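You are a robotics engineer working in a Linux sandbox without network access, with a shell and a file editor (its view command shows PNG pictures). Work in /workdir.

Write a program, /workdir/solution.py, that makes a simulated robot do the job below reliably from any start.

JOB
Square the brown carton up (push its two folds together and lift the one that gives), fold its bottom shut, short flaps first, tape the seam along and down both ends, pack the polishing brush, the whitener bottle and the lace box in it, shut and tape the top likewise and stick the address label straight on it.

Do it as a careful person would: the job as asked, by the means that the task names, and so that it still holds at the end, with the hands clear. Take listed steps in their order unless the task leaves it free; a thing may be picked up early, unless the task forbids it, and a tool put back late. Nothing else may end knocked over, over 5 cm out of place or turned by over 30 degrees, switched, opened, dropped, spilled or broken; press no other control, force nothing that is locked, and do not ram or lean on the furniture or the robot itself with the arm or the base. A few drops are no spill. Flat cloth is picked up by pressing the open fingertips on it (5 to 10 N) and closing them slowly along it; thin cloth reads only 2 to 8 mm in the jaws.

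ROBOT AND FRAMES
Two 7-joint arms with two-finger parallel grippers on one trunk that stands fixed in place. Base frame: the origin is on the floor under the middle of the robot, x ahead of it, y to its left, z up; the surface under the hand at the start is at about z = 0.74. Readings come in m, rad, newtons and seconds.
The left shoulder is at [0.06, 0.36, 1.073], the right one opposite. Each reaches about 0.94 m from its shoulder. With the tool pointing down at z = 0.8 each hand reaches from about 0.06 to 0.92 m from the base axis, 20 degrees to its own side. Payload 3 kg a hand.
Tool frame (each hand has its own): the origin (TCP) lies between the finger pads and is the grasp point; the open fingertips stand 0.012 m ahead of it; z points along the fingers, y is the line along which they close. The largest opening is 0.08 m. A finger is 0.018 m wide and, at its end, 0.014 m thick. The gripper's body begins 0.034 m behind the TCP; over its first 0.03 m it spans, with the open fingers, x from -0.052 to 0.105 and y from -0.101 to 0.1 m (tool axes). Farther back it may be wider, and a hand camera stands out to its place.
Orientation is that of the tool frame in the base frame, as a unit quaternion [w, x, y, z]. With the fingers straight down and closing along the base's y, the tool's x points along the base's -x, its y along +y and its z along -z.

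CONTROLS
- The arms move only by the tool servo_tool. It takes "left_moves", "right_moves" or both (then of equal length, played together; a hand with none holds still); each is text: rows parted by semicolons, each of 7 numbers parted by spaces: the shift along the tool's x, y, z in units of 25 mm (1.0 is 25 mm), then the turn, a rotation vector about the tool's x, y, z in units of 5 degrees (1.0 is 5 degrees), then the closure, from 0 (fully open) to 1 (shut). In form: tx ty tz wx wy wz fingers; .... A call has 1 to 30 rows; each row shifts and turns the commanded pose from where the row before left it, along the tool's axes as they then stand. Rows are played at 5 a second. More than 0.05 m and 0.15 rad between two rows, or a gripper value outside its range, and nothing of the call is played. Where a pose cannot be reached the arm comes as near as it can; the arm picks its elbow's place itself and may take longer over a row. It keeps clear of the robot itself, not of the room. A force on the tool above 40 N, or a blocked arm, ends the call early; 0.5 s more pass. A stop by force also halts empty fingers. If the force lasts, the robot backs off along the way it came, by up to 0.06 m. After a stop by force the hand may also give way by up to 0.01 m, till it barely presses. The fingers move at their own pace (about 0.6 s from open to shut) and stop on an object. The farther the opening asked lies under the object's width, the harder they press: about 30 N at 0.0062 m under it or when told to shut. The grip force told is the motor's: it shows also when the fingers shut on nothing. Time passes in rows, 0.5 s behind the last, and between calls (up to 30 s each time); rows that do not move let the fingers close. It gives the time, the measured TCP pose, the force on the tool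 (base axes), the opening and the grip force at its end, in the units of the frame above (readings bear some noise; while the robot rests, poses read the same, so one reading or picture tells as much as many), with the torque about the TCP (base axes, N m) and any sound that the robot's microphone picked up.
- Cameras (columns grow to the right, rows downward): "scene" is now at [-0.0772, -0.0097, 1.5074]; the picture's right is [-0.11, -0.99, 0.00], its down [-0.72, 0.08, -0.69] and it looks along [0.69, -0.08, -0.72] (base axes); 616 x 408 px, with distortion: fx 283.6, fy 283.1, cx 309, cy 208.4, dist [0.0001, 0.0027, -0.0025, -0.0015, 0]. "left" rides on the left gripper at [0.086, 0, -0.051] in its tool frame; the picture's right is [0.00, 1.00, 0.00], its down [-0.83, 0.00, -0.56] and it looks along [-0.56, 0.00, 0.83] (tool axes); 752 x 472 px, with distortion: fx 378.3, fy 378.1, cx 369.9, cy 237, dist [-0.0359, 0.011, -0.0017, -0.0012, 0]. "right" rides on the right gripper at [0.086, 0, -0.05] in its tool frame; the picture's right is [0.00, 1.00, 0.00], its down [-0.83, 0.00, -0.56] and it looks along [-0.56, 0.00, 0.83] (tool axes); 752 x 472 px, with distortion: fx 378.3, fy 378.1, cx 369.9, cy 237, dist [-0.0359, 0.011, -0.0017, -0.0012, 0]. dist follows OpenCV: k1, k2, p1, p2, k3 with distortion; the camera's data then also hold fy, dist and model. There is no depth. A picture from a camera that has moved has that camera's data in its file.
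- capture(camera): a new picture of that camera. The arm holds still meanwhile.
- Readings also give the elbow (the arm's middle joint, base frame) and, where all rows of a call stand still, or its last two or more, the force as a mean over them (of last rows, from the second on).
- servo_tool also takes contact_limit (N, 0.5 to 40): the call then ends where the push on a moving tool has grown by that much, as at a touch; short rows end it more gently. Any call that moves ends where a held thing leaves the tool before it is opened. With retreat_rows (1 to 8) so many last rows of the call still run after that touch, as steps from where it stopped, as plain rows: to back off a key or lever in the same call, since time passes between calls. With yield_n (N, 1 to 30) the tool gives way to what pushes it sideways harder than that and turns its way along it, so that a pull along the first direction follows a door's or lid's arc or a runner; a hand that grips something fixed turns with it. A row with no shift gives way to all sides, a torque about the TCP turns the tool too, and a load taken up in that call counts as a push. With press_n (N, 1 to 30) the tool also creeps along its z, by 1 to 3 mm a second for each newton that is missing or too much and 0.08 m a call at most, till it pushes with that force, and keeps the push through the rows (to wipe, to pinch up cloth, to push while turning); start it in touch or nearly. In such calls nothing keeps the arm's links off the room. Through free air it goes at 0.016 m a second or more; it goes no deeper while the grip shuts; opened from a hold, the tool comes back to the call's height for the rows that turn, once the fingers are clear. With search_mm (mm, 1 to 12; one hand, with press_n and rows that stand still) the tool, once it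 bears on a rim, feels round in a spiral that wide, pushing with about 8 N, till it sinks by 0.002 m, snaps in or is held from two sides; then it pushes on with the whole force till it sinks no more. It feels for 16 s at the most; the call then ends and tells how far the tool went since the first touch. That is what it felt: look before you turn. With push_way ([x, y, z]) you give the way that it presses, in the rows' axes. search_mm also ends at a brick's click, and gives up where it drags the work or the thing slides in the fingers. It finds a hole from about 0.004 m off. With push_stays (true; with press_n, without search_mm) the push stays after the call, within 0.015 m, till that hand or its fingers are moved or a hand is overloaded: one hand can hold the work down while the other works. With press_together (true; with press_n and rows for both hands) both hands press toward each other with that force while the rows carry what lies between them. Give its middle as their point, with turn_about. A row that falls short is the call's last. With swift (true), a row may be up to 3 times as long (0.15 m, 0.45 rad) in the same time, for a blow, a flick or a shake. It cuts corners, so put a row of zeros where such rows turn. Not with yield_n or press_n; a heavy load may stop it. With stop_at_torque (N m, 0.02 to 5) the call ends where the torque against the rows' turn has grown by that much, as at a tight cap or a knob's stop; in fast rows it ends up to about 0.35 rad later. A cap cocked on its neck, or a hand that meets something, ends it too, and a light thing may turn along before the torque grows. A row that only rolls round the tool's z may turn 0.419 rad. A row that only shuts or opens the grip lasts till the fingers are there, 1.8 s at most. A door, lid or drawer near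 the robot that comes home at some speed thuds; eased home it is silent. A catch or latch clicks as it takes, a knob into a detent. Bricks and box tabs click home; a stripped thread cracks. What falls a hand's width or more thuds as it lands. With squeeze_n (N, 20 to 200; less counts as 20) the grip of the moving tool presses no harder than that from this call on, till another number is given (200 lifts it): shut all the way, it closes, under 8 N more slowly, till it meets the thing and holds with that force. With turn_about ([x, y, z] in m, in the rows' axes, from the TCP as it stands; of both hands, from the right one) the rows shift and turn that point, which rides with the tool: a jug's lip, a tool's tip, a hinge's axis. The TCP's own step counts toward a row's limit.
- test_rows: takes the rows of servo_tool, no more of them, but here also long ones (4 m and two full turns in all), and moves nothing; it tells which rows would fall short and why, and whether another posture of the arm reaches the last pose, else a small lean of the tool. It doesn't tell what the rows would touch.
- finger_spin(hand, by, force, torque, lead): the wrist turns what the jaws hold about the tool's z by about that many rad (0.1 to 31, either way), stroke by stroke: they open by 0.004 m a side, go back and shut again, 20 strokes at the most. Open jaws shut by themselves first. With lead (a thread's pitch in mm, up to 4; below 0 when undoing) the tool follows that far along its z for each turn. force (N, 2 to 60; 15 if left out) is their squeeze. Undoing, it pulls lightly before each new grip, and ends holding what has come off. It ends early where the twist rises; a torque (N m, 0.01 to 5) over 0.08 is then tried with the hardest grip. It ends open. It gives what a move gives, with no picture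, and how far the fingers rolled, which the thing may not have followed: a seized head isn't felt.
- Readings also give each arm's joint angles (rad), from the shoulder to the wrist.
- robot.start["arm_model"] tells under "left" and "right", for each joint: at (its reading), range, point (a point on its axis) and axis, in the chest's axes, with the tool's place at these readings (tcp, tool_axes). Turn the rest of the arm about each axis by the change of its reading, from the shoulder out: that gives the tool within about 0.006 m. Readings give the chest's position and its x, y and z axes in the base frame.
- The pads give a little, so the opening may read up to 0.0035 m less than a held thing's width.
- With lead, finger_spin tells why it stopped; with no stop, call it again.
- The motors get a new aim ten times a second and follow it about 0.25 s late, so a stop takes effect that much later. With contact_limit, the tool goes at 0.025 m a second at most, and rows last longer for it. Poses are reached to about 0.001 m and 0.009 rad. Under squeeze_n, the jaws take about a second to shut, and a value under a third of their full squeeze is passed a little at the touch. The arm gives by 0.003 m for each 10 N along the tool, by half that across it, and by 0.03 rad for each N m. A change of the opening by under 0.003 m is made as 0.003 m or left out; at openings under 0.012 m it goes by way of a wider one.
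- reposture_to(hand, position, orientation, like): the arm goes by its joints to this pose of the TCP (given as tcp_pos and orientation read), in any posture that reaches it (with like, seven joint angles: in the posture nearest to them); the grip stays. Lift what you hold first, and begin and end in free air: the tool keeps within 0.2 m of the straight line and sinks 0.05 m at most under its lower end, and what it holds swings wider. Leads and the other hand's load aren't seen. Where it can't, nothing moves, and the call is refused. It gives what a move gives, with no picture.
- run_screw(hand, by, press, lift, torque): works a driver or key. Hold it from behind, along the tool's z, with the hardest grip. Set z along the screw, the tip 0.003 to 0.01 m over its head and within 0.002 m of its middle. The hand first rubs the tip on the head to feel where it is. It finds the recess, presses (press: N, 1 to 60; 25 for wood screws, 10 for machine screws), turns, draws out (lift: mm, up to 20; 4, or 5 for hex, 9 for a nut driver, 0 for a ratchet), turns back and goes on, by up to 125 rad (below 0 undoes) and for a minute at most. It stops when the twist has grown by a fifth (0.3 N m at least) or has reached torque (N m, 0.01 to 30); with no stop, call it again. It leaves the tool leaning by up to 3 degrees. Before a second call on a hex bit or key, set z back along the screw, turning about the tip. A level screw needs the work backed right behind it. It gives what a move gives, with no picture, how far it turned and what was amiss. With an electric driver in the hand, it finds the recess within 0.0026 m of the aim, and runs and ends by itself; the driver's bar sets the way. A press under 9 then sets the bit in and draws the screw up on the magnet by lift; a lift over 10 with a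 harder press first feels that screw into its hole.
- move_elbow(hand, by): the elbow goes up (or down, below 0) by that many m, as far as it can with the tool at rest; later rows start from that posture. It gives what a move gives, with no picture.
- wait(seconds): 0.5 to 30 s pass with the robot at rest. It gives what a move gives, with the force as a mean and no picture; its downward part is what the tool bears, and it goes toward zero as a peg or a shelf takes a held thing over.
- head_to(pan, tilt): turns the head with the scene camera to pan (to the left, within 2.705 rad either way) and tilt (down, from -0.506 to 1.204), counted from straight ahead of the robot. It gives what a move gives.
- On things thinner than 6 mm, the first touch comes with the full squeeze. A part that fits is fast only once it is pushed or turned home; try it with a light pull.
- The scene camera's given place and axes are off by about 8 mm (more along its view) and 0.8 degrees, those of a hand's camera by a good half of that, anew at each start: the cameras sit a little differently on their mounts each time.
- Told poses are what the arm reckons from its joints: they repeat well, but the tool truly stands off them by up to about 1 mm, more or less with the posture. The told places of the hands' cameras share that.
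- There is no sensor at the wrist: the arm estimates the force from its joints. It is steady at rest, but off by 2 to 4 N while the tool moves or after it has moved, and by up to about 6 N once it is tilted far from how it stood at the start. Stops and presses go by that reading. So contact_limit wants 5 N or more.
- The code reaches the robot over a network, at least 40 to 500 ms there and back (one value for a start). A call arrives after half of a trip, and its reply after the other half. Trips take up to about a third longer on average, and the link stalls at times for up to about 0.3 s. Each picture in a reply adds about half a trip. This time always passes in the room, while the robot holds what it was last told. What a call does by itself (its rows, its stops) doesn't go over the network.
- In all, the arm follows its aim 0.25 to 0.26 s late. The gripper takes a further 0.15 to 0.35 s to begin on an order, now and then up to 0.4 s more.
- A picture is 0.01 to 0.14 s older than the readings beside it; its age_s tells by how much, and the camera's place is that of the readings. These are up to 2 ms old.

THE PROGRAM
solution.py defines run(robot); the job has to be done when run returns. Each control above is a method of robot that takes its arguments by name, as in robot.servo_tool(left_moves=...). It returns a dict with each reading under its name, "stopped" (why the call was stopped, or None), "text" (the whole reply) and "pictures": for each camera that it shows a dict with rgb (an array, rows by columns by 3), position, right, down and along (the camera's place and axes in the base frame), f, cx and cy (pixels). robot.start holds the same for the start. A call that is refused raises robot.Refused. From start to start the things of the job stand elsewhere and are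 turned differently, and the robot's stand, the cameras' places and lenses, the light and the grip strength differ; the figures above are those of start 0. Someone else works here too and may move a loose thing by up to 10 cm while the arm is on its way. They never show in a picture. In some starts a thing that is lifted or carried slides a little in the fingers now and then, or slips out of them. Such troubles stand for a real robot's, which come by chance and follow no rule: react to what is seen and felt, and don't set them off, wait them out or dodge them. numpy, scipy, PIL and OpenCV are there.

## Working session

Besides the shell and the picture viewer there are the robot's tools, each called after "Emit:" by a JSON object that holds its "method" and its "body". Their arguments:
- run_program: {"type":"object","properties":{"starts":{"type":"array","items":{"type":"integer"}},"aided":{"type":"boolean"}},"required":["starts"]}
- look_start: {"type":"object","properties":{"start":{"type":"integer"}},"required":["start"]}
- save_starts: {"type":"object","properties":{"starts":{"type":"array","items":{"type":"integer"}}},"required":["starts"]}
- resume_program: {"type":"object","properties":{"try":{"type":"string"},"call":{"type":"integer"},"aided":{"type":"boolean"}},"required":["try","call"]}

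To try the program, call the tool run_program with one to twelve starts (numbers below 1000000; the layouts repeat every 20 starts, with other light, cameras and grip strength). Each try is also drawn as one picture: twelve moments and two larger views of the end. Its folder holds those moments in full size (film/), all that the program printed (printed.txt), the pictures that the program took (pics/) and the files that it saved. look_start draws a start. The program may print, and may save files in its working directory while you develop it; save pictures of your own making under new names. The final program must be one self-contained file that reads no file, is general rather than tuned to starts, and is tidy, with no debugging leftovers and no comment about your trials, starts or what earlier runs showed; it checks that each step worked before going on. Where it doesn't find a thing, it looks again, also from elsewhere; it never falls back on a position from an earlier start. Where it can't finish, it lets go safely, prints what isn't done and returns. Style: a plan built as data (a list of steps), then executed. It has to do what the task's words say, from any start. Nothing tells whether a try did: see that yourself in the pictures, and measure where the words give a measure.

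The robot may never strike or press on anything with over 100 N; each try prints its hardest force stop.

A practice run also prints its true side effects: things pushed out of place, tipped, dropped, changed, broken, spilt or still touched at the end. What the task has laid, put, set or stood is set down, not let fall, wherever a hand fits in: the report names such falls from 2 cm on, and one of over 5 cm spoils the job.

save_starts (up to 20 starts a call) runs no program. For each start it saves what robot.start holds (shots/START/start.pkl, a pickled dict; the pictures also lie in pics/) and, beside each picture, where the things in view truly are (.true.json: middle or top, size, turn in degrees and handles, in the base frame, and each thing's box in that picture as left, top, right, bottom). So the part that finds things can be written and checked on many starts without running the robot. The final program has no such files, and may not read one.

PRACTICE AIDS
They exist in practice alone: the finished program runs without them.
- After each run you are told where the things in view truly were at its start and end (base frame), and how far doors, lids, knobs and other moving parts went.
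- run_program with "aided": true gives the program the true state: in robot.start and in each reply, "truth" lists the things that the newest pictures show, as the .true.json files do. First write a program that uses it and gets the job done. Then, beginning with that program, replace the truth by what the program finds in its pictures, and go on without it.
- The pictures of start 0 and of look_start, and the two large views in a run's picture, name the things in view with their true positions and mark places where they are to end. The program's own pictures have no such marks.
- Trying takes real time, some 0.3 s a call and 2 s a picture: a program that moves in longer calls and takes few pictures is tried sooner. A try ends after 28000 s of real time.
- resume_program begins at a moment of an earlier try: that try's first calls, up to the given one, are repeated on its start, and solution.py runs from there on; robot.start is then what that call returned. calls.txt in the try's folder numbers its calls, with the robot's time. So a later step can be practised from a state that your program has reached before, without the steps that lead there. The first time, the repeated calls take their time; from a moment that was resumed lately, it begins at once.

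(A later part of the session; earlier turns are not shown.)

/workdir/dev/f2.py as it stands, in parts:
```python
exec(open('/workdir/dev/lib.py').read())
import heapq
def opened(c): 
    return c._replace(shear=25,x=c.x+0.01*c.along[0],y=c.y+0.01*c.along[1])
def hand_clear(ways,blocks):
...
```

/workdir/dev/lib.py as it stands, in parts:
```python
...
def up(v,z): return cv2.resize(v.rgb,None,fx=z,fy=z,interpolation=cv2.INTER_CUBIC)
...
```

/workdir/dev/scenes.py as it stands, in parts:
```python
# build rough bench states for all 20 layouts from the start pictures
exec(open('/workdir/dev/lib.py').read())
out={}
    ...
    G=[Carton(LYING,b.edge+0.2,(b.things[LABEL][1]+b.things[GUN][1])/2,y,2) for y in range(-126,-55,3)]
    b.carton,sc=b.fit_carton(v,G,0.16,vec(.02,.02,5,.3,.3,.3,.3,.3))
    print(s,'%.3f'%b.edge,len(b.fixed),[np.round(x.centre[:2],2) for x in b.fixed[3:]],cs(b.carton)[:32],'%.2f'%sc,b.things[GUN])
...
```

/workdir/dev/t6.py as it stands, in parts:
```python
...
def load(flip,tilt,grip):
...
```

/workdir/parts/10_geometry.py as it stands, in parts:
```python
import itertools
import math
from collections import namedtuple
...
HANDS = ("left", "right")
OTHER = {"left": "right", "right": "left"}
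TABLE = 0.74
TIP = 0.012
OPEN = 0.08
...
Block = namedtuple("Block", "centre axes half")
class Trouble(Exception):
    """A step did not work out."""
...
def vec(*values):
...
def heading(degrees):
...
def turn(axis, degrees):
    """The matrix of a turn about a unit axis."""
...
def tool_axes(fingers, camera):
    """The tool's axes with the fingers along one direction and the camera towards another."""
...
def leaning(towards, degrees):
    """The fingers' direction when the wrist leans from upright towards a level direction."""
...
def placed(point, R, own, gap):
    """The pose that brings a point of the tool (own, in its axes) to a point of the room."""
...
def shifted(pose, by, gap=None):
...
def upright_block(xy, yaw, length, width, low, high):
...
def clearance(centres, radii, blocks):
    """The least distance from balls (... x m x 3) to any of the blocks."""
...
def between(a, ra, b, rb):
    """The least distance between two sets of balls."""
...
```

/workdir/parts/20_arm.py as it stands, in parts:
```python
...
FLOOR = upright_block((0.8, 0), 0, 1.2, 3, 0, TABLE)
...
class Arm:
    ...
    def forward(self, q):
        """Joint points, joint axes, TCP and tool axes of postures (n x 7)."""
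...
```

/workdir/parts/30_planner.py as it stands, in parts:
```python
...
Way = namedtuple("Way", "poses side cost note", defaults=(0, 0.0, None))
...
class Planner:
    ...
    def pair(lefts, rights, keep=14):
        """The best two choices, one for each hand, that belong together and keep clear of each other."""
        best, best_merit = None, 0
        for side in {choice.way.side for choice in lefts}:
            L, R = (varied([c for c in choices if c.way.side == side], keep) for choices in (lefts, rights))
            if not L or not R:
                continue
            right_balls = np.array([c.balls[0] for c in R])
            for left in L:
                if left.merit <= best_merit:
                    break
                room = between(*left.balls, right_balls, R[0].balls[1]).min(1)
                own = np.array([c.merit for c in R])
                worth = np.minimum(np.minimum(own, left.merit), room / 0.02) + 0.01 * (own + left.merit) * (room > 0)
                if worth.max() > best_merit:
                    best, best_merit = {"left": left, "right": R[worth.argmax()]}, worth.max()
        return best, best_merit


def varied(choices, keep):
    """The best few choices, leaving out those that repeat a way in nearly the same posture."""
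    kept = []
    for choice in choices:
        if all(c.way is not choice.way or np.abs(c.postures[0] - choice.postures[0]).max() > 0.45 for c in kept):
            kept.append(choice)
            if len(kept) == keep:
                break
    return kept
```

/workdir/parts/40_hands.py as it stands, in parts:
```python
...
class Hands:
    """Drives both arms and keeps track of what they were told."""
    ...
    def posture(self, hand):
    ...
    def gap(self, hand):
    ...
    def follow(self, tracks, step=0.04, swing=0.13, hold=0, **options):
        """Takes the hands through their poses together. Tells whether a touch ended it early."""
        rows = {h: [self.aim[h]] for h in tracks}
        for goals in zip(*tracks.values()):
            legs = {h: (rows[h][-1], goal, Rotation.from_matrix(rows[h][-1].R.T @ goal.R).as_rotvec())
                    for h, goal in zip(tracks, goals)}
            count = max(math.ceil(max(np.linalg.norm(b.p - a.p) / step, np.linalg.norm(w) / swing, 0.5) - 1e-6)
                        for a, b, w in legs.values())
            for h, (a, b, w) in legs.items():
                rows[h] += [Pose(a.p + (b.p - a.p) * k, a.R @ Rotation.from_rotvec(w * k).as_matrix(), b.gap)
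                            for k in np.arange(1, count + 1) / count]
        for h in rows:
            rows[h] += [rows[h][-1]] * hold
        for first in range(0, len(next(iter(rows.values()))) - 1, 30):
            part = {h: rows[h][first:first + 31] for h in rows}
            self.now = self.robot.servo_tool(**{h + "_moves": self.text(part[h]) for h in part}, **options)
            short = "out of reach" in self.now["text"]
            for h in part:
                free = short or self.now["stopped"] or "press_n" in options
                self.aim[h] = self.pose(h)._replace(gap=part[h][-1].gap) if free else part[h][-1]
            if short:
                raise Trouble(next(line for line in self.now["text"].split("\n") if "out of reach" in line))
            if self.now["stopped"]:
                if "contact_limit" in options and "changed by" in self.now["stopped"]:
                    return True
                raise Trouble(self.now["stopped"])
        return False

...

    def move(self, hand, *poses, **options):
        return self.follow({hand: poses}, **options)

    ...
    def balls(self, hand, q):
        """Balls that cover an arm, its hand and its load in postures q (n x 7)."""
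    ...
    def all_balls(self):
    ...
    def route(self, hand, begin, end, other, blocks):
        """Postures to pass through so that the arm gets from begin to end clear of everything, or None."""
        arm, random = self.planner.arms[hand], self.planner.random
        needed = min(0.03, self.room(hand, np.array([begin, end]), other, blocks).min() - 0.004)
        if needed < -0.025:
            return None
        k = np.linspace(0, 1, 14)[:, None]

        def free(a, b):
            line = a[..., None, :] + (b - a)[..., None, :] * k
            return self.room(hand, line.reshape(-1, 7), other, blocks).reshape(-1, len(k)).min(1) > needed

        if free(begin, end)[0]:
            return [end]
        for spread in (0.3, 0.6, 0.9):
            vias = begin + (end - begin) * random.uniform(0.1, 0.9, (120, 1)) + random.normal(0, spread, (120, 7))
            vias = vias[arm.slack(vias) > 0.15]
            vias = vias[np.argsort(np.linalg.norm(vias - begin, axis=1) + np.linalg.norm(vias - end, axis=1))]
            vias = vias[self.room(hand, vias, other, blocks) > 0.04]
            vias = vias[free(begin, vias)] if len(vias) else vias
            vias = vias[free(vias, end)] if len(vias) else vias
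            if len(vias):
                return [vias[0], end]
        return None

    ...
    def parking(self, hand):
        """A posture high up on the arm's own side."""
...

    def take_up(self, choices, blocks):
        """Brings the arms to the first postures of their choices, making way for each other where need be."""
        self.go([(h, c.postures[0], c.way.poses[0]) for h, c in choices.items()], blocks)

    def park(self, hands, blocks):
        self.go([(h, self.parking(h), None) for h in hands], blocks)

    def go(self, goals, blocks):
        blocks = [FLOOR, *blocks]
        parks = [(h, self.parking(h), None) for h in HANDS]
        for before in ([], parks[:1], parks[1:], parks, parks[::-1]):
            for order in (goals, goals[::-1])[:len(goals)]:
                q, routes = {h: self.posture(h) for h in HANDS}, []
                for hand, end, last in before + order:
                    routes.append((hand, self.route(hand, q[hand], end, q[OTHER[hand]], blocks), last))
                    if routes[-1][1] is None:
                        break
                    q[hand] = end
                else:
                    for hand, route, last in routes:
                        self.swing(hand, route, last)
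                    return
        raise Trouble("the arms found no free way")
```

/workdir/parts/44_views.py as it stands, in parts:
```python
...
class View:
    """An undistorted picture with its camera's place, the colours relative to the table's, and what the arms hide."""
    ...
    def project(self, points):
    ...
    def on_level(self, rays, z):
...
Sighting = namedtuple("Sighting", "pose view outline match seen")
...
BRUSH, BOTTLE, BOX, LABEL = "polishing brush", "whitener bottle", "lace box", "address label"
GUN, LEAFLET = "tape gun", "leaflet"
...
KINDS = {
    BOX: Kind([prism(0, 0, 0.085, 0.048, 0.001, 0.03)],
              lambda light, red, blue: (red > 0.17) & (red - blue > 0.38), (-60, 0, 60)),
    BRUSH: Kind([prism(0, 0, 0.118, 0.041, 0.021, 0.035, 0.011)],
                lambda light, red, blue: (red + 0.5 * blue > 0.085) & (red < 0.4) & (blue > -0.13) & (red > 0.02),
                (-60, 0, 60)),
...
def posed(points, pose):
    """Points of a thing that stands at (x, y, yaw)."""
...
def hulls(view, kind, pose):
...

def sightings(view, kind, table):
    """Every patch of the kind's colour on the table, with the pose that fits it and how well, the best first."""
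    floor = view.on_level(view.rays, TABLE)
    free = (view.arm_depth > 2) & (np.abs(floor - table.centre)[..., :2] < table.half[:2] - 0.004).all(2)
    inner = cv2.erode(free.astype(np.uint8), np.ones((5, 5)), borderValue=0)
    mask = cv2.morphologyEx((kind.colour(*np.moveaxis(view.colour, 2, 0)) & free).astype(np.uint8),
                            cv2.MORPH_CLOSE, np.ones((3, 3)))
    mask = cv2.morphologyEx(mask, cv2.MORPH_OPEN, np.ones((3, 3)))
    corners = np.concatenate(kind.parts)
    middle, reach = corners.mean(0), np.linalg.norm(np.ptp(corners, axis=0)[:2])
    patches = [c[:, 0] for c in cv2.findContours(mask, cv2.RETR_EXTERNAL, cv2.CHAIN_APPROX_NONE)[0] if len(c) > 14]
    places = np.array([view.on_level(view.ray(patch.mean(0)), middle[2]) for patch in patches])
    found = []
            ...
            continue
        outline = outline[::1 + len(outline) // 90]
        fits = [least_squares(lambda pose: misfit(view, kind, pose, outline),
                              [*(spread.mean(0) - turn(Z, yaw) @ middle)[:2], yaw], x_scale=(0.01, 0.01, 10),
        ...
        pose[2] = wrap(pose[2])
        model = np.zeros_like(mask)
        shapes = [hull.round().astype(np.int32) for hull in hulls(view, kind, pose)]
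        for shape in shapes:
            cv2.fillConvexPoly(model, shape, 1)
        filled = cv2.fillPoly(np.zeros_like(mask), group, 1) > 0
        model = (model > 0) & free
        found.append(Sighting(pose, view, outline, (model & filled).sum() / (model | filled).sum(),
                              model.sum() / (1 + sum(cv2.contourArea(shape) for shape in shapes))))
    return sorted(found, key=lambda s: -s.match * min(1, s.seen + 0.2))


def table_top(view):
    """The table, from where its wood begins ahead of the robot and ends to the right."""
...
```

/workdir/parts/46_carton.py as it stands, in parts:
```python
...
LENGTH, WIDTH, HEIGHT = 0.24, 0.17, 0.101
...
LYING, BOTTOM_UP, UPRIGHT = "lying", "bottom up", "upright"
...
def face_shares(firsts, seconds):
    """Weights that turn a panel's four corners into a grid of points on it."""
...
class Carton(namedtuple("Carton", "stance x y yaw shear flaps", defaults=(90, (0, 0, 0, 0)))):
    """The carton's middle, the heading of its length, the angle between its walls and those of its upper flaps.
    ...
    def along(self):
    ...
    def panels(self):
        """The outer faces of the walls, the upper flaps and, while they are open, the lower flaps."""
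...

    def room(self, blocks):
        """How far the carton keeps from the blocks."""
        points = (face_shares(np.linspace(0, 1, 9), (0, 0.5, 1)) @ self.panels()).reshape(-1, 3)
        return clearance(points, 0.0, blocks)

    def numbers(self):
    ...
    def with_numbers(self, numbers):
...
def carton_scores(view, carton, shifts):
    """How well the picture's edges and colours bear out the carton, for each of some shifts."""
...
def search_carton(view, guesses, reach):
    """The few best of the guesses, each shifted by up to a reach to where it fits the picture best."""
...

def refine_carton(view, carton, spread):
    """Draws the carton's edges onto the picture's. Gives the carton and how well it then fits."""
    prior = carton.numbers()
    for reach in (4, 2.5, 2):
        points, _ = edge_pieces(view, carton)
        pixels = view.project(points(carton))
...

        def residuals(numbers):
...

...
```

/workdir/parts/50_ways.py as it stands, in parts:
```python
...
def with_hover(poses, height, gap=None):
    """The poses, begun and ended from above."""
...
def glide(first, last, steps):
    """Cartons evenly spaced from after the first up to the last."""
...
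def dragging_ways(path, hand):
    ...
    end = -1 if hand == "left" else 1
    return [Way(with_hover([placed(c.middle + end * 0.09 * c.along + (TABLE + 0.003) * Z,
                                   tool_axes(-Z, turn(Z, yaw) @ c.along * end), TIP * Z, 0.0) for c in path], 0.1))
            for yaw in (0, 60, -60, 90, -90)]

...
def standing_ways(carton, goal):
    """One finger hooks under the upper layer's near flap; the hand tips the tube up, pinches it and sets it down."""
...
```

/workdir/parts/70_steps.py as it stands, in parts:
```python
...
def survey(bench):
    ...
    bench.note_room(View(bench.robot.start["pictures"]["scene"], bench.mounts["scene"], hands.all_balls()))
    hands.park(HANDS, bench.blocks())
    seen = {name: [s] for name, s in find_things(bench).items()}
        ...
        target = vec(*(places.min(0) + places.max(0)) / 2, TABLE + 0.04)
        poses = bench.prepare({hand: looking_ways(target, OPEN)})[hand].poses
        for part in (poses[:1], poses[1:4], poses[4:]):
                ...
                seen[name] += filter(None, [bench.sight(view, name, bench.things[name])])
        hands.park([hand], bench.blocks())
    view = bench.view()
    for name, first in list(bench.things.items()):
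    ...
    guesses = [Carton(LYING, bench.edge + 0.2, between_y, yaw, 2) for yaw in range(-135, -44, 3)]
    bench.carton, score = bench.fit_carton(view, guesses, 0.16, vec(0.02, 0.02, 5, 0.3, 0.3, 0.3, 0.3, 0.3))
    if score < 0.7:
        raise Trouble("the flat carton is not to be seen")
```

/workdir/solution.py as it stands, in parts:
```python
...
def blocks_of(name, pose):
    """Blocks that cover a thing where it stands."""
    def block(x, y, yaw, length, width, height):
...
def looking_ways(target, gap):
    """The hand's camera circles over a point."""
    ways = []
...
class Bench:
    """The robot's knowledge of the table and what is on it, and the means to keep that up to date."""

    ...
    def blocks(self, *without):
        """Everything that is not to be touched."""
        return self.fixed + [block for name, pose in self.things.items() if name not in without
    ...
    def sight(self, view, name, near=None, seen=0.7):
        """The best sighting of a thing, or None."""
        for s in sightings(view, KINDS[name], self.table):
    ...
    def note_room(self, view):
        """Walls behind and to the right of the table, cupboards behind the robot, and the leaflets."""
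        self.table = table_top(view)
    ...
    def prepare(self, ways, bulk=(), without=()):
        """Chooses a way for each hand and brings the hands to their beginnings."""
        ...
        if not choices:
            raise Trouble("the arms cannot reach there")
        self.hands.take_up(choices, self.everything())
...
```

```bash
cd /workdir && python3 - <<'E'
def sub(p,a,b):
    s=open(p).read(); assert a in s,(p,a); open(p,'w').write(s.replace(a,b))
sub('parts/10_geometry.py','import itertools\n','import heapq\nimport itertools\n')
# planner: room beside a resting arm
sub('parts/30_planner.py','''def varied(choices, keep):''','''def beside(choices, centres, radii):
    """The choices that keep clear of another arm wherever it is among some places (n x m x 3), best first."""
    rated = [c._replace(merit=min(c.merit, between(c.balls[0][:, None], c.balls[1], centres, radii).min() / 0.02))
             for c in varied(choices, 16)]
    return sorted((c for c in rated if c.merit > 0), key=lambda c: -c.merit)


def varied(choices, keep):''')
sub('parts/40_hands.py','''    def take_up(self, choices, blocks):
        """Brings the arms to the first postures of their choices, making way for each other where need be."""
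        self.go([(h, c.postures[0], c.way.poses[0]) for h, c in choices.items()], blocks)

    def park(self, hands, blocks):
        self.go([(h, self.parking(h), None) for h in hands], blocks)

    def go(self, goals, blocks):
        blocks = [FLOOR, *blocks]
        parks = [(h, self.parking(h), None) for h in HANDS]
        for before in ([], parks[:1], parks[1:], parks, parks[::-1]):
            for order in (goals, goals[::-1])[:len(goals)]:
''','''    def parked_balls(self, hand):
        return self.balls(hand, self.parking(hand)[None])[1]

    def take_up(self, choices, blocks, busy=None):
        """Brings the arms to the first postures of their choices; one without a choice parks, unless it is busy."""
        goals = [(h, choices[h].postures[0], choices[h].way.poses[0]) if h in choices else (h, self.parking(h), None)
                 for h in sorted(HANDS, key=lambda h: h in choices) if h != busy]
        blocks = [FLOOR, *blocks]
        parks = [(h, self.parking(h), None) for h in HANDS if h != busy]
        for before in ([], parks[:1], parks[1:], parks, parks[::-1]):
            for order in (goals, goals[::-1])[:len(goals)]:
''')
sub('parts/40_hands.py','''        raise Trouble("the arms found no free way")
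''','''        raise Trouble("the arms found no free way")

    def park(self, blocks, busy=None):
        self.take_up({}, blocks, busy)
''')
sub('parts/40_hands.py','''            if routes[-1][1] is None''','''            if routes[-1][1] is None''') if 0 else None
sub('parts/40_hands.py','''        arm, random = self.planner.arms[hand], self.planner.random
''','''        arm, random = self.planner.arms[hand], self.planner.random
        if np.abs(end - begin).max() < 0.02:
            return [end]
''')
sub('parts/44_views.py','''def sightings(view, kind, table):
    """Every patch of the kind's colour on the table, with the pose that fits it and how well, the best first."""
    floor = view.on_level(view.rays, TABLE)
    free = (view.arm_depth > 2) & (np.abs(floor - table.centre)[..., :2] < table.half[:2] - 0.004).all(2)
''','''def shape_of(view, outlines):
    mask = np.zeros(view.arm_depth.shape, np.uint8)
    for outline in outlines:
        cv2.fillConvexPoly(mask, np.clip(outline, -5000, 5000).round().astype(np.int32), 1)
    return mask > 0


def sightings(view, kind, free):
    """Every patch of the kind's colour in the free part of a picture, with the pose that fits it, the best first."""
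''')
sub('parts/44_views.py','''        model = np.zeros_like(mask)
        shapes = [hull.round().astype(np.int32) for hull in hulls(view, kind, pose)]
        for shape in shapes:
            cv2.fillConvexPoly(model, shape, 1)
        filled = cv2.fillPoly(np.zeros_like(mask), group, 1) > 0
        model = (model > 0) & free
        found.append(Sighting(pose, view, outline, (model & filled).sum() / (model | filled).sum(),
                              model.sum() / (1 + sum(cv2.contourArea(shape) for shape in shapes))))
''','''        shapes = hulls(view, kind, pose)
        model, filled = shape_of(view, shapes) & free, cv2.fillPoly(np.zeros_like(mask), group, 1) > 0
        found.append(Sighting(pose, view, outline, (model & filled).sum() / (model | filled).sum(),
                              model.sum() / (1 + sum(cv2.contourArea(shape.astype(np.float32)) for shape in shapes))))
''')
sub('parts/46_carton.py','''    def room(self, blocks):''','''    def body(self):
        return self._replace(flaps=SHUT).block()

    def overhang(self, edge):
        return edge - self.panels()[..., 0].min()

    def room(self, blocks):''')
sub('parts/46_carton.py','''RIM = {''','''SHUT = (90, 90, 90, 90)
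RIM = {''')
sub('parts/50_ways.py','''    return [Way(with_hover([placed(c.middle + end * 0.09 * c.along + (TABLE + 0.003) * Z,
                                   tool_axes(-Z, turn(Z, yaw) @ c.along * end), TIP * Z, 0.0) for c in path], 0.1))
            for yaw in (0, 60, -60, 90, -90)]''','''    return [Way(with_hover([placed(c.middle + end * (0.14 - 0.0005 * abs(yaw)) * c.along + (TABLE + 0.003) * Z,
                                   tool_axes(-Z, turn(Z, yaw) @ c.along * -end), TIP * Z, 0.0) for c in path], 0.1),
                cost=0.004 * abs(yaw)) for yaw in (0, 45, -45, 90, -90)]''')
E
cat > parts/60_bench.py <<'E'

# ---------------------------------------------------------------- what is known of the workplace

CAMERA = vec(0.086, 0, -0.05)


def blocks_of(name, pose):
    """Blocks that cover a thing where it stands."""
    def block(x, y, yaw, length, width, height):
        return upright_block(posed(vec(x, y, 0), pose), pose[2] + yaw, length, width, TABLE, TABLE + height)

    if name == GUN:
        return ([block(0.036, 0.011, yaw, 0.104, 0.06, 0.058) for yaw in (0, 60, 120)]
                + [block(-0.088, -0.017, 0, 0.135, 0.035, 0.048), block(0.115, -0.03, -30, 0.09, 0.04, 0.058)])
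    if name == LEAFLET:
        axes = turn(Z, pose[2]) @ turn(Y, 19)
        return [Block(posed(TABLE * Z, pose) + axes @ vec(0.074, 0, 0.15), axes, vec(0.08, 0.215, 0.16))]
    return [block(*{BOX: (0, 0, 0, 0.085, 0.048, 0.03), BRUSH: (0, 0, 0, 0.12, 0.042, 0.038),
                    BOTTLE: (0, 0, 0, 0.04, 0.04, 0.071), LABEL: (0.014, 0, 0, 0.142, 0.12, 0.076)}[name])]


def looking_ways(target, gap):
    """The hand's camera circles over a point."""
    ways = []
    for first in range(0, 360, 45):
        poses = []
        for azimuth in range(first, first + 151, 30):
            R = tool_axes(leaning(heading(azimuth), -17), heading(azimuth))
            poses.append(placed(target - 0.34 * leaning(heading(azimuth), 17), R, CAMERA, gap))
        ways.append(Way(poses))
    return ways


def for_both(ways, *arguments):
    return {hand: ways(*arguments, hand) for hand in HANDS}


class Bench:
    """The robot's knowledge of the table and what is on it, and the means to keep that up to date."""

    def __init__(self, robot):
        self.robot = robot
        self.hands = Hands(robot)
        self.planner = self.hands.planner
        self.mounts = {camera: np.zeros(6) for camera in ("scene", *HANDS)}
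        self.table, self.fixed = None, []
        self.carton, self.maybe = None, []
        self.things = {}

    @property
    def edge(self):
        return self.table.centre[0] - self.table.half[0]

    def blocks(self, *without):
        """Everything that is not to be touched."""
        return self.fixed + [block for name, pose in self.things.items() if name not in without
                             for block in blocks_of(name, pose)]

    def everything(self):
        return self.blocks() + ([self.carton.block()] if self.carton else [])

    # looking

    def view(self, camera="scene"):
        return View(self.robot.capture(camera=camera)["pictures"][camera], self.mounts[camera], self.hands.all_balls())

    def free(self, view):
        """Where a picture shows the table's top, hidden neither by the arms nor by the carton."""
        floor = view.on_level(view.rays, TABLE)
        free = (view.arm_depth > 2) & (np.abs(floor - self.table.centre)[..., :2] < self.table.half[:2] - 0.004).all(2)
        if self.carton and self.carton.shear > 10:
            free &= ~cv2.dilate(shape_of(view, view.project(self.carton.panels())).astype(np.uint8), np.ones((5, 5))).astype(bool)
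        return free

    def sight(self, view, name, near=None, seen=0.7):
        """The best sighting of a thing, or None."""
        for s in sightings(view, KINDS[name], self.free(view)):
            if s.match > 0.55 and s.seen > seen and (near is None or math.dist(s.pose[:2], near[:2]) < 0.16):
                return s
        return None

    def note_room(self, view):
        """Walls behind and to the right of the table, cupboards behind the robot, and the leaflets."""
        self.table = table_top(view)
        right = self.table.centre[1] - self.table.half[1]
        self.fixed = [upright_block((self.edge + 1.2, 0), 0, 1, 4, 0, 2.5),
                      upright_block((0.5, right - 0.52), 0, 4, 1, 0, 2.5),
                      upright_block((self.edge - 0.96, right - 0.05), 0, 1, 1, 0, 2.5)]
        for s in sightings(view, KINDS[LEAFLET], self.free(view)):
            if s.match > 0.7 and s.seen > 0.15 and s.pose[0] > self.edge + 0.3 and abs(s.pose[2]) < 40:
                self.fixed += blocks_of(LEAFLET, s.pose)

    def aim_head(self, pan=0.0, tilt=0.0):
        self.hands.now = self.robot.head_to(pan=math.atan2(-0.1, self.edge + 0.3) + pan,
                                            tilt=math.atan2(0.7, self.edge + 0.28) + tilt)

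    def review(self, view):
        """Notes the new places of things that have been moved, and names them."""
        moved = []
        for name, pose in self.things.items():
            s = self.sight(view, name, pose, seen=0.6)
            if s and math.dist(s.pose[:2], pose[:2]) > 0.012:
                self.things[name] = s.pose
                moved.append(name)
        return moved

    def fit_carton(self, view, guesses, reach):
        fits = [refine_carton(view, guess) for guess in search_carton(view, guesses, reach)]
        return max(fits, key=lambda fit: fit[1], default=(None, 0))

    def expect(self, likeliest, *others):
        """Notes the states that the next move may leave the carton in."""
        self.maybe = [likeliest, self.carton, *others]
        self.carton = likeliest

    def locate(self):
        """Clears the view and finds the carton and the loose things anew."""
        self.hands.park(self.everything())
        view = self.view()
        carton, score = self.fit_carton(view, self.maybe, 0.035)
        if score < 0.8:
            turned = [c._replace(yaw=c.yaw + yaw) for c in self.maybe for yaw in range(-24, 25, 6)]
            carton, score = max((carton, score), self.fit_carton(view, turned, 0.12), key=lambda fit: fit[1])
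        if score < 0.65:
            raise Trouble("the carton is not to be made out")
        self.carton, self.maybe = carton, [carton]
        self.review(view)
        return carton

    def recheck(self):
        """Makes sure that nothing was moved while the arms were on their way."""
        view = self.view()
        shifts = np.array([(x, y, 0) for x in np.arange(-0.11, 0.111, 0.005) for y in np.arange(-0.11, 0.111, 0.005)])
        scores = carton_scores(view, self.carton, shifts)
        here = scores[np.linalg.norm(shifts, axis=1) < 0.008].max()
        moved = self.review(view) + ["carton"] * bool(scores.max() > max(here + 0.1, 0.6))
        if moved:
            raise Trouble("moved meanwhile: " + ", ".join(moved))

    # reaching

    def choose(self, ways, bulk=(), without=(), each=12):
        """The merit and the best choice for each hand that has ways; another hand is taken as parked."""
        rated = {}
        for h in ways:
            rated[h] = self.planner.rate(h, ways[h], self.blocks(*without), bulk, self.hands.load[h], each)
            if not rated[h]:
                return 0, None
        if len(rated) == 2:
            return self.planner.pair(rated["left"], rated["right"])
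        clear = beside(rated[h], *self.hands.parked_balls(OTHER[h]))
        return (clear[0].merit, {h: clear[0]}) if clear else (0, None)

    def choose_either(self, ways, **options):
        return max((self.choose({h: ways}, **options) for h in HANDS), key=lambda rated: rated[0])

    def take_up(self, rated, busy=None):
        """Brings the hands to the beginnings of their chosen ways. Gives the ways' poses."""
        if not rated[1]:
            raise Trouble("the arms cannot reach there")
        self.hands.take_up(rated[1], self.everything(), busy)
        return {h: choice.way.poses for h, choice in rated[1].items()}

    def begin(self, rated):
        """Takes up the chosen ways, sets the fingers and looks once more."""
        tracks = self.take_up(rated)
        self.hands.play(tracks, 0, 1, hold=2)
        self.recheck()
        return tracks
E
python3 - <<'E'
def sub(p,a,b):
    s=open(p).read(); assert a in s,(p,a); open(p,'w').write(s.replace(a,b))
import os; os.chdir('/workdir')
sub('parts/30_planner.py','return best, best_merit','return best_merit, best')
sub('parts/40_hands.py','''    def move(self, hand''','''    def play(self, tracks, first, last=None, **options):
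        return self.follow({h: poses[first:last] for h, poses in tracks.items()}, **options)

    def move(self, hand''')
sub('parts/46_carton.py','''def refine_carton(view, carton, spread):''','''def refine_carton(view, carton):''')
sub('parts/46_carton.py','''    prior = carton.numbers()
''','''    prior = carton.numbers()
    spread = vec(0.02, 0.02, 5, 0.3 if carton.shear < 4 else 5, *[0.3 if carton.stance == LYING else 4] * 4)
''')
sub('parts/70_steps.py','hands.park(HANDS, bench.blocks())','hands.park(bench.blocks())')
sub('parts/70_steps.py','hands.park([hand], bench.blocks())\n    view = bench.view()','hands.park(bench.blocks())\n    view = bench.view()')
sub('parts/70_steps.py','''        hands.park(bench.blocks())
    view = bench.view()''','''    hands.park(bench.blocks())
    view = bench.view()''')
sub('parts/70_steps.py','bench.prepare({hand: looking_ways(target, OPEN)})[hand].poses','bench.take_up(bench.choose({hand: looking_ways(target, OPEN)}))[hand]')
sub('parts/70_steps.py',', 0.16, vec(0.02, 0.02, 5, 0.3, 0.3, 0.3, 0.3, 0.3))',', 0.16)')
sub('parts/70_steps.py','''        raise Trouble("the flat carton is not to be seen")
''','''        raise Trouble("the flat carton is not to be seen")
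    bench.maybe = [bench.carton]
''')
sub('dev/scenes.py',',0.16,vec(.02,.02,5,.3,.3,.3,.3,.3))',',0.16)')
E
cat > parts/72_square.py <<'E'


def best_of(candidates, rate, enough=0.8, limit=None):
    """The first candidate that is rated well enough, else the best. `rate` is told the merit to beat."""
    best = (0, None)
    for candidate in itertools.islice(candidates, limit):
        best = max(best, (rate(candidate, best[0]), candidate), key=lambda rated: rated[0])
        if best[0] >= enough:
            break
    return best


def slides(bench):
    """Free paths along which the flat carton can be slid, the shortest first."""
    carton, blocks = bench.carton, bench.blocks()
    outline = carton._replace(x=0, y=0, yaw=0).points()
    needed = min(0.012, carton.room(blocks) - 0.001)
    queue, met = [(0, (0, 0, 0), [])], {(0, 0, 0)}
    while queue:
        far, cell, path = heapq.heappop(queue)
        here = carton.with_numbers(carton.numbers() + np.pad(vec(0.015, 0.015, 5) * cell, (0, 5)))
        room = clearance(posed(outline, here[1:4]), 0.0, blocks)
        if room < needed or here.x < bench.edge + 0.07 or far > 0.35:
            continue
        if room > 0.012:
            yield path + [here]
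        for step in itertools.product((-1, 0, 1), repeat=3):
            beyond = tuple(np.add(cell, step))
            if beyond not in met:
                met.add(beyond)
                heapq.heappush(queue, (far + 0.015 * np.linalg.norm(step), beyond, path + [here]))


def opened(flat):
    x, y, _ = flat.middle + 0.022 * flat.along
    return flat._replace(x=x, y=y, shear=25)


def standing_plan(bench, carton, each=12):
    """The merit, the choice and the goal for standing the lying carton up."""
    plans = [(0, None, None)]
    for further in (0, 0.05, -0.05):
        goal = Carton(BOTTOM_UP, *(carton.middle + further * carton.across)[:2], carton.yaw, 40)
        if goal.room(bench.blocks()) > 0.02 and goal.overhang(bench.edge) < -0.01:
            plans.append((*bench.choose_either(standing_ways(carton, goal), each=each), goal))
    return max(plans, key=lambda plan: plan[0])


def opening_merit(bench, flat, to_beat=0):
    if min(flat.x - 0.1, flat.x - flat.along[0] * (LENGTH + WIDTH) / 2) < bench.edge:
        return 0
    merit = bench.choose(for_both(opening_ways, flat), each=6)[0]
    return min(merit, standing_plan(bench, opened(flat), each=3)[0]) if merit > to_beat else 0


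def slide_clear(bench):
    """Slides the flat carton to where the hands can open it and stand it up."""
    hands = bench.hands
    for _ in range(4):
        if bench.carton.shear > 15 or opening_merit(bench, bench.carton) > 0.45:
            return
        merit, path = best_of(slides(bench), lambda path, to_beat: opening_merit(bench, path[-1], to_beat), 0.9)
        if not path:
            raise Trouble("there is no room to open the carton")
        if len(path) == 1:
            return
        tracks = bench.begin(bench.choose(for_both(dragging_ways, path)))
        bench.expect(path[-1], *path[1:-1:3])
        hands.follow({h: [shifted(poses[1], 0.012 * Z)] for h, poses in tracks.items()})
        hands.play(tracks, 1, 2, step=0.004, hold=1)
        hands.play(tracks, 2, -1, step=0.012, swing=0.05, hold=1)
        hands.play(tracks, -1)
        bench.locate()
    raise Trouble("the flat carton did not follow the fingers")


def open_carton(bench):
    hands, flat = bench.hands, bench.carton
    if flat.shear > 15:
        return
    tracks = bench.begin(bench.choose(for_both(opening_ways, flat)))
    bench.expect(opened(flat), *(opened(flat)._replace(shear=shear) for shear in (10, 15, 20, 30, 35, 40)))
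    hands.play(tracks, 1, 2, step=0.025, hold=1)
    hands.play(tracks, 2, 3, step=0.004, hold=1)
    hands.play(tracks, 3, 7, step=0.005)
    hands.play(tracks, 7, 13, step=0.012, hold=8)
    hands.play(tracks, 13, step=0.025)
    if bench.locate().shear < 15:
        raise Trouble("the carton did not open")


def stand_up(bench):
    hands, lying = bench.hands, bench.carton
    if lying.stance != LYING:
        return
    *rated, goal = standing_plan(bench, lying)
    tracks = bench.begin(rated)
    bench.expect(goal, *(goal._replace(shear=shear) for shear in (28, 34, 46, 52, 60)))
    hands.play(tracks, 1, 4, step=0.02)
    hands.play(tracks, 4, 13, step=0.012, hold=3)
    check_pinch(hands, tracks)
    hands.play(tracks, 13, -2, step=0.015, hold=2)
    hands.play(tracks, -2, -1, hold=3)
    hands.play(tracks, -1)
    if bench.locate().stance == LYING:
        raise Trouble("the carton did not stand up")


def check_pinch(hands, tracks):
    for hand in tracks:
        if not 0.0012 < hands.gap(hand) < 0.007:
            raise Trouble(f"the {hand} hand missed the flap")


def carry(bench, path, lifts, hold_at=None):
    """Both hands pinch the short flaps and take the standing carton through a path."""
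    hands = bench.hands
    tracks = bench.begin(bench.choose(for_both(pinching_ways, path, lifts), bulk=[bench.carton.body()]))
    bench.expect(path[-1], *(path[-1]._replace(shear=shear) for shear in (66, 74, 82, 98, 106)))
    hands.play(tracks, 1, 2, step=0.02)
    hands.play(tracks, 2, 3, hold=4)
    check_pinch(hands, tracks)
    if hold_at:
        hands.play(tracks, 3, 3 + hold_at, step=0.015, swing=0.1, hold=5)
    hands.play(tracks, 3 + (hold_at or 0), -2, step=0.015, swing=0.1, hold=2)
    hands.play(tracks, -2, -1, hold=3)
    hands.play(tracks, -1)
    return bench.locate()


def places_near(bench, carton, reach, yaws):
    """Free places for the standing carton, the nearest first."""
    steps = np.arange(-reach, reach + 0.001, 0.025)
    places = [carton._replace(x=carton.x + x, y=carton.y + y, yaw=carton.yaw + yaw) for x in steps for y in steps for yaw in yaws]
    places.sort(key=lambda c: math.dist(c[1:3], carton[1:3]) + 0.001 * abs(c.yaw - carton.yaw))
    return (c for c in places if c.overhang(bench.edge) < -0.012 and c.room(bench.blocks()) > 0.02)


def true_up(bench):
    """Shears the standing carton past the square by as much as it springs back."""
    spring = 45
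    for _ in range(4):
        carton = bench.carton
        if abs(carton.shear - 90) < 2.5:
            return
        peak = 90 + math.copysign(spring, 90 - carton.shear)

        def path_to(place):
            square = place._replace(shear=90)
            return [carton, *glide(carton, square, 5), *glide(square, square._replace(shear=peak), 4),
                    *glide(square._replace(shear=peak), square, 4)]

        def rate(place, to_beat):
            path = path_to(place)
            if min(c.room(bench.blocks()) for c in path[2:]) < 0.012 or max(c.overhang(bench.edge) for c in path) > 0.01:
                return 0
            return bench.choose(for_both(pinching_ways, path, [0] * len(path)), each=6)[0]

        place = best_of(places_near(bench, carton._replace(shear=90), 0.1, (0, -15, 15, -30, 30)), rate, limit=150)[1]
        if not place:
            raise Trouble("there is no room to square the carton")
        path = path_to(place)
        carry(bench, path, [0] + [0.003] * (len(path) - 2) + [0], hold_at=9)
    raise Trouble("the carton does not stay square")
E
python3 - <<'E'
def sub(p,a,b):
    s=open(p).read(); assert a in s,(p,a); open(p,'w').write(s.replace(a,b))
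sub('/workdir/parts/46_carton.py','''    def room(self, blocks):
        """How far the carton keeps from the blocks."""
        points = (face_shares(np.linspace(0, 1, 9), (0, 0.5, 1)) @ self.panels()).reshape(-1, 3)
        return clearance(points, 0.0, blocks)''','''    def points(self):
        return (face_shares(np.linspace(0, 1, 9), (0, 0.5, 1)) @ self.panels()).reshape(-1, 3)

    def room(self, blocks):
        """How far the carton keeps from the blocks."""
        return clearance(self.points(), 0.0, blocks)''')
E
cat > parts/80_plan.py <<'E'

# ---------------------------------------------------------------- the plan

PLAN = [
    ("find the things", survey, ()),
    ("slide the flat carton clear", slide_clear, ()),
    ("open the carton", open_carton, ()),
    ("stand it bottom up", stand_up, ()),
    ("square it", true_up, ()),
]
E
./mk.py 0 5
```

```text
(no output)
```

Emit:
{"method": "run_program", "body": {"starts": [5], "aided": true}}

```text
start 5: the program ran to its end; ended at 117 s after 52 calls; force stops 0; side effects: none; picture: runs/032_start5/film.png
truly, at the start (base frame, m): brown carton middle [0.514, -0.248, 0.742], turned -89.0 degrees; polishing brush middle [0.385, -0.021, 0.759], turned -164.0 degrees; brown carton inside top [0.469, -0.249, 0.828], turned -89.0 degrees; whitener bottle middle [0.37, 0.09, 0.775], turned -24.0 degrees; lace box middle [0.462, 0.131, 0.755], turned 178.0 degrees; address label middle [0.523, -0.015, 0.815], turned -87.0 degrees; label feeder middle [0.549, -0.013, 0.777], turned -87.0 degrees; brown carton back bottom flap middle [0.423, -0.42, 0.752], turned to 0.0 degrees (shut 90.0, open 0.0); brown carton front bottom flap middle [0.42, -0.25, 0.742], turned to 0.0 degrees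 (shut 90.0, open 0.0); brown carton left bottom flap middle [0.423, -0.215, 0.749], turned to 0.0 degrees (shut 90.0, open 0.0); brown carton back wall middle [0.517, -0.418, 0.752], turned to 178.0 degrees (shut 90.0, open 0.0); brown carton left wall middle [0.513, -0.213, 0.749], turned to 2.0 degrees (shut 90.0, open 0.0); brown carton back top flap middle [0.61, -0.416, 0.752], turned to 0.0 degrees (shut 90.0, open 0.0); brown carton front top flap middle [0.608, -0.247, 0.742], turned to 0.0 degrees (shut 90.0, open 0.0); brown carton left top flap middle [0.603, -0.212, 0.749], turned to 0.0 degrees (shut 90.0, open 0.0); steel rod middle [0.505, 0.302, 0.762], turned 0.0 degrees
truly, at the end (base frame, m): brown carton middle [0.391, -0.258, 0.742], turned -63.0 degrees; polishing brush middle [0.385, -0.021, 0.759], turned -164.0 degrees; brown carton inside top [0.351, -0.279, 0.828], turned -63.0 degrees; whitener bottle middle [0.37, 0.09, 0.775], turned -24.0 degrees; lace box middle [0.462, 0.131, 0.755], turned 178.0 degrees; address label middle [0.523, -0.015, 0.815], turned -87.0 degrees; label feeder middle [0.549, -0.013, 0.777], turned -87.0 degrees; brown carton back wall middle [0.463, -0.4, 0.807], turned to 158.9 degrees (shut 90.0, open 0.0); brown carton back bottom flap middle [0.379, -0.442, 0.807], turned to 0.0 degrees (shut 90.0, open 0.0); brown carton back top flap middle [0.547, -0.357, 0.807], turned to 0.0 degrees (shut 90.0, open 0.0); brown carton left top flap middle [0.453, -0.181, 0.776], turned to 0.0 degrees (shut 90.0, open 0.0); brown carton right bottom flap middle [0.402, -0.477, 0.772], turned to -0.0 degrees (shut 90.0, open 0.0); steel rod middle [0.505, 0.302, 0.762], turned 0.0 degrees
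truly, parts that move: brown carton back bottom flap turns from 90 (shut) to 0 (open) degrees: 0 at the start, 0 to 0 on the way, 0 at the end; brown carton front bottom flap turns from 90 (shut) to 0 (open) degrees: 0 at the start, 0 to 0 on the way, 0 at the end; brown carton left bottom flap turns from 90 (shut) to 0 (open) degrees: 0 at the start, 0 to 0 on the way, 0 at the end; brown carton back wall turns from 90 (shut) to 0 (open) degrees: 178 at the start, 104 to 178 on the way, 158.9 at the end; brown carton left wall turns from 90 (shut) to 0 (open) degrees: 2 at the start, 2 to 76 on the way, 21.1 at the end; brown carton back top flap turns from 90 (shut) to 0 (open) degrees: 0 at the start, 0 to 0 on the way, 0 at the end; brown carton front top flap turns from 90 (shut) to 0 (open) degrees: 0 at the start, 0 to 0 on the way, 0 at the end; brown carton left top flap turns from 90 (shut) to 0 (open) degrees: 0 at the start, 0 to 0 on the way, 0 at the end
0 find the things t=35 real 34 cpu 7 lying 0.5134 -0.3302 yaw -88.0 sh 2.1 fl [-0.  0. -0. -0.] | [0.514, -0.248, 0.742] -89.0/0 
1 slide the flat carton  t=79 real 46 cpu 14 lying 0.4230 -0.3295 yaw -63.0 sh 2.0 fl [0. 0. 0. 0.] | [0.391, -0.256, 0.742] -64.0/0 
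2 open the carton t=112 real 35 cpu 2 lying 0.4208 -0.3262 yaw -63.0 sh 23.5 fl [0. 0. 0. 0.] | [0.391, -0.258, 0.742] -63.0/0 
FAILED 3 stand it bottom up Trouble('the left arm found no way: it found no way there; nothing moved') ['stand_up:1377', 'begin:1218', 'take_up:1213', 'take_up:480', 'swing:449']
3 stand it bottom up t=117 real 3 cpu 0 lying 0.4208 -0.3262 yaw -63.0 sh 23.5 fl [0. 0. 0. 0.] | [0.391, -0.258, 0.742] -63.0/0
```

```bash
cd /workdir && cat > dev/lg.py <<'E'
#!/usr/bin/env python3
# lg.py RUN STEP [STEP2]: compact log
import sys,re,glob
d=sorted(glob.glob('/workdir/runs/%s*'%sys.argv[1]))[0]; on=False; a=int(sys.argv[2]); b=int(sys.argv[3]) if len(sys.argv)>3 else a
for l in open(d+'/log.txt'):
    if l.startswith('##'): on=a<=int(l.split()[1])<=b
    if on:
        l=re.sub(r"'(left|right)_moves': ",lambda m:m[1][0].upper(),l); l=re.sub(r'(\d\.\d{3})\d+',r'\1',l); l=l.replace('servo_tool ','').replace("reposture_to {'hand': ","rp ").replace(', ',' ').replace(' []','').replace("{'camera': ",'').replace('0.','.')
        print(l.rstrip()[:int(sys.argv[4]) if len(sys.argv)>4 else 230])
E
chmod +x dev/lg.py; dev/lg.py 032 1 3; tail -3 runs/032_start5/calls.txt | cut -c1-400
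```

```text
## 1 slide the flat carton clear
54.3 rp 'left'} l p[.582 .140 1.018] F[1.1 1.4 .5] g.080 r p[.419 -.4 1.200] F[-1.0 -.7 -.8] g.080
57.4 rp 'left'} l p[.508 -.190 .854] F[.0 .3 .2] g.080 r p[.419 -.400 1.200] F[-.1 .0 -.6] g.080
6.1 rp 'right'} l p[.508 -.190 .855] F[-.6 .6 .5] g.080 r p[.518 -.470 .854] F[-.2 -.2 1.5] g.080
62.0 {L3 R3} l p[.508 -.190 .855] F[-.6 .6 .5] g.000 r p[.518 -.470 .854] F[-.1 -.2 1.4] g.000
62.0 capture 'scene'} [.514 -.248 .742] -89.0/0 LW=2
64.5 {L3 R3} l p[.508 -.190 .766] F[.2 -.5 .4] g.000 r p[.518 -.47 .766] F[.6 -.1 -.6] g.000
66.1 {L4 R4} l p[.508 -.190 .762] F[-4.3 5.0 15.8] g.000 r p[.518 -.47 .764] F[-7.6 1.3 22.7] g.000
7.4 {L18 R18} l p[.363 -.206 .761] F[7.6 -.4 11.4] g.000 r p[.493 -.455 .765] F[4.3 .4 2.5] g.000
71.7 {L3 R3} l p[.360 -.205 .854] F[.5 1.5 -.4] g.000 r p[.486 -.454 .854] F[-1.0 -.2 -1.0] g.000
74.3 rp 'left'} l p[.536 .144 .987] F[-.1 .1 -.2] g.000 r p[.486 -.454 .854] F[-.3 .1 .0] g.000
77.0 rp 'left'} l p[.419 .4 1.200] F[1.0 .5 -.2] g.000 r p[.486 -.454 .854] F[-.7 .1 -.4] g.000
79.2 rp 'right'} l p[.419 .399 1.200] F[1.0 .2 .2] g.000 r p[.419 -.400 1.199] F[-.8 .3 -.7] g.000
79.2 capture 'scene'} [.391 -.256 .742] -64.0/0
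## 2 open the carton
82.7 rp 'left'} l p[.502 .136 1.051] F[.1 .6 .1] g.000 r p[.420 -.399 1.2] F[-1.4 -.7 .1] g.000
84.5 rp 'left'} l p[.319 -.127 .864] F[.4 1.0 1.0] g.000 r p[.419 -.400 1.2] F[-.2 .2 1.0] g.000
86.9 rp 'right'} l p[.319 -.127 .864] F[.7 1.0 .4] g.000 r p[.526 -.532 .869] F[-1.9 1.2 .9] g.000
88.2 {L3 R3} l p[.319 -.127 .864] F[.2 .9 .7] g.000 r p[.526 -.532 .869] F[-2.2 .4 1.5] g.000
88.2 capture 'scene'} [.391 -.256 .742] -64.0/0 LW=2
91.0 {L6 R6} l p[.319 -.126 .753] F[-.4 .3 .8] g.000 r p[.526 -.532 .759] F[.3 -1.2 -.1] g.000
92.9 {L6 R6} l p[.325 -.139 .752] F[-8.3 16.6 4.8] g.000 r p[.520 -.521 .762] F[6.4 -16.1 .3] g.000
96.1 {L12 R12} l p[.326 -.141 .752] F[-5.1 1.5 1.4] g.000 r p[.518 -.517 .815] F[3.5 -7.5 .1] g.000
102.0 {L26 R26} l p[.323 -.134 .758] F[-4.9 9.5 11.2] g.000 r p[.469 -.420 .921] F[2.8 -7.3 .5] g.000
106.2 {L17 R17} l p[.323 -.134 .864] F[.9 .0 .0] g.000 r p[.521 -.523 .935] F[.0 -1.1 .3] g.000
108.0 rp 'left'} l p[.507 .136 1.052] F[-.3 .2 .3] g.000 r p[.521 -.522 .935] F[-.3 -.4 1.2] g.000
109.9 rp 'left'} l p[.419 .400 1.2] F[.9 .2 1.6] g.000 r p[.521 -.522 .935] F[.3 -1.9 2.1] g.000
112.0 rp 'right'} l p[.419 .4 1.199] F[.9 .7 -.7] g.000 r p[.419 -.400 1.200] F[-.4 .1 -1.5] g.000
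112.0 capture 'scene'} [.391 -.258 .742] -63.0/0
## 3 stand it bottom up
116.7 rp 'left'} l p[.571 .034 1.113] F[.6 1.6 -.6] g.000 r p[.420 -.400 1.200] F[-1.2 -1.0 .0] g.000
116.7 capture 'scene'} [.391 -.258 .742] -63.0/0
49 112.2 s capture
50 116.7 s reposture_to
51 117.2 s capture
```

View /workdir/runs/032_start5/film.png

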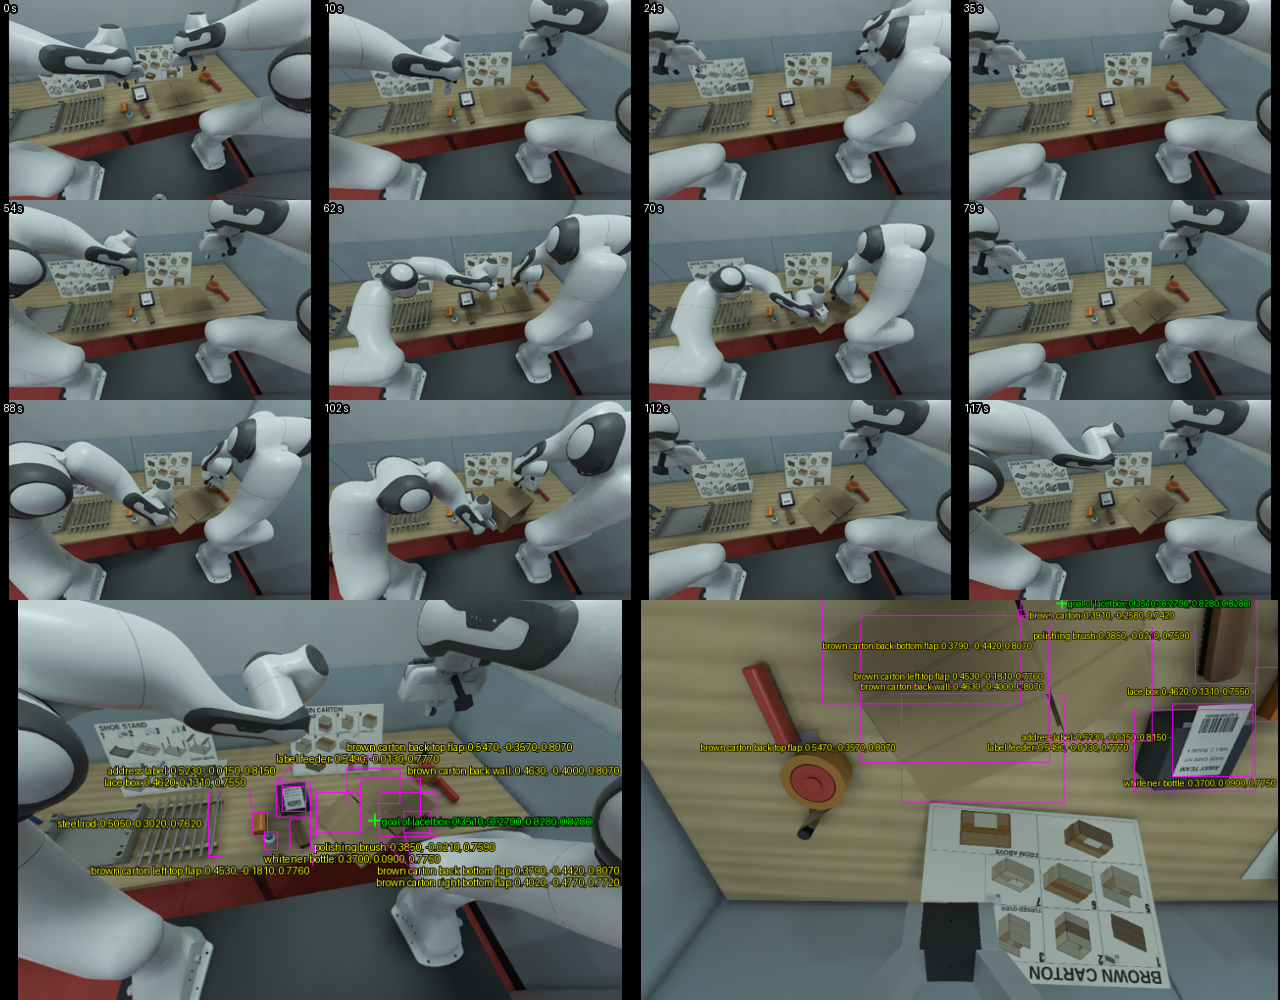

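```bash
cd /workdir && cat > dev/x.py <<'E'

def probe(b):
    H=b.hands; *rated,goal=standing_plan(b,b.carton)
    (h,c),=rated[1].items(); print(h,rated[0],c.postures[0],c.way.poses[0])
    arm=b.planner.arms[h]; q0=H.posture(h); q1=c.postures[0]
    print(H.route(h,q0,q1,H.posture(OTHER[h]),[FLOOR,*b.everything()]))
    for k in np.linspace(0,1,11)[1:]:
        q=q0+(q1-q0)*k; _,_,p,R=arm.forward(q[None]); x,y,z,w=Rotation.from_matrix(R[0]).as_quat()
        try: o=b.robot.reposture_to(hand=h,position=p[0].tolist(),orientation=[w,x,y,z],like=q.tolist()); r='ok %s'%np.abs(np.array(o[h+'_joint angles'])-q).max()
        except b.robot.Refused as e: r=str(e)
        print('%.1f'%k,p[0],'%.3f'%H.room(h,q[None],H.posture(OTHER[h]),[FLOOR,*b.everything()])[0],r)
    b.robot.capture(camera='scene')
PLAN[3]=('probe',probe,())
E
./mk.py from 032 3 4 dev/x.py; sed -n 48,52p runs/032_start5/calls.txt
```

```text
runs/032_start5 112.0 ['48 112.0 s reposture_to\n']
48 112.0 s reposture_to
49 112.2 s capture
50 116.7 s reposture_to
51 117.2 s capture
```

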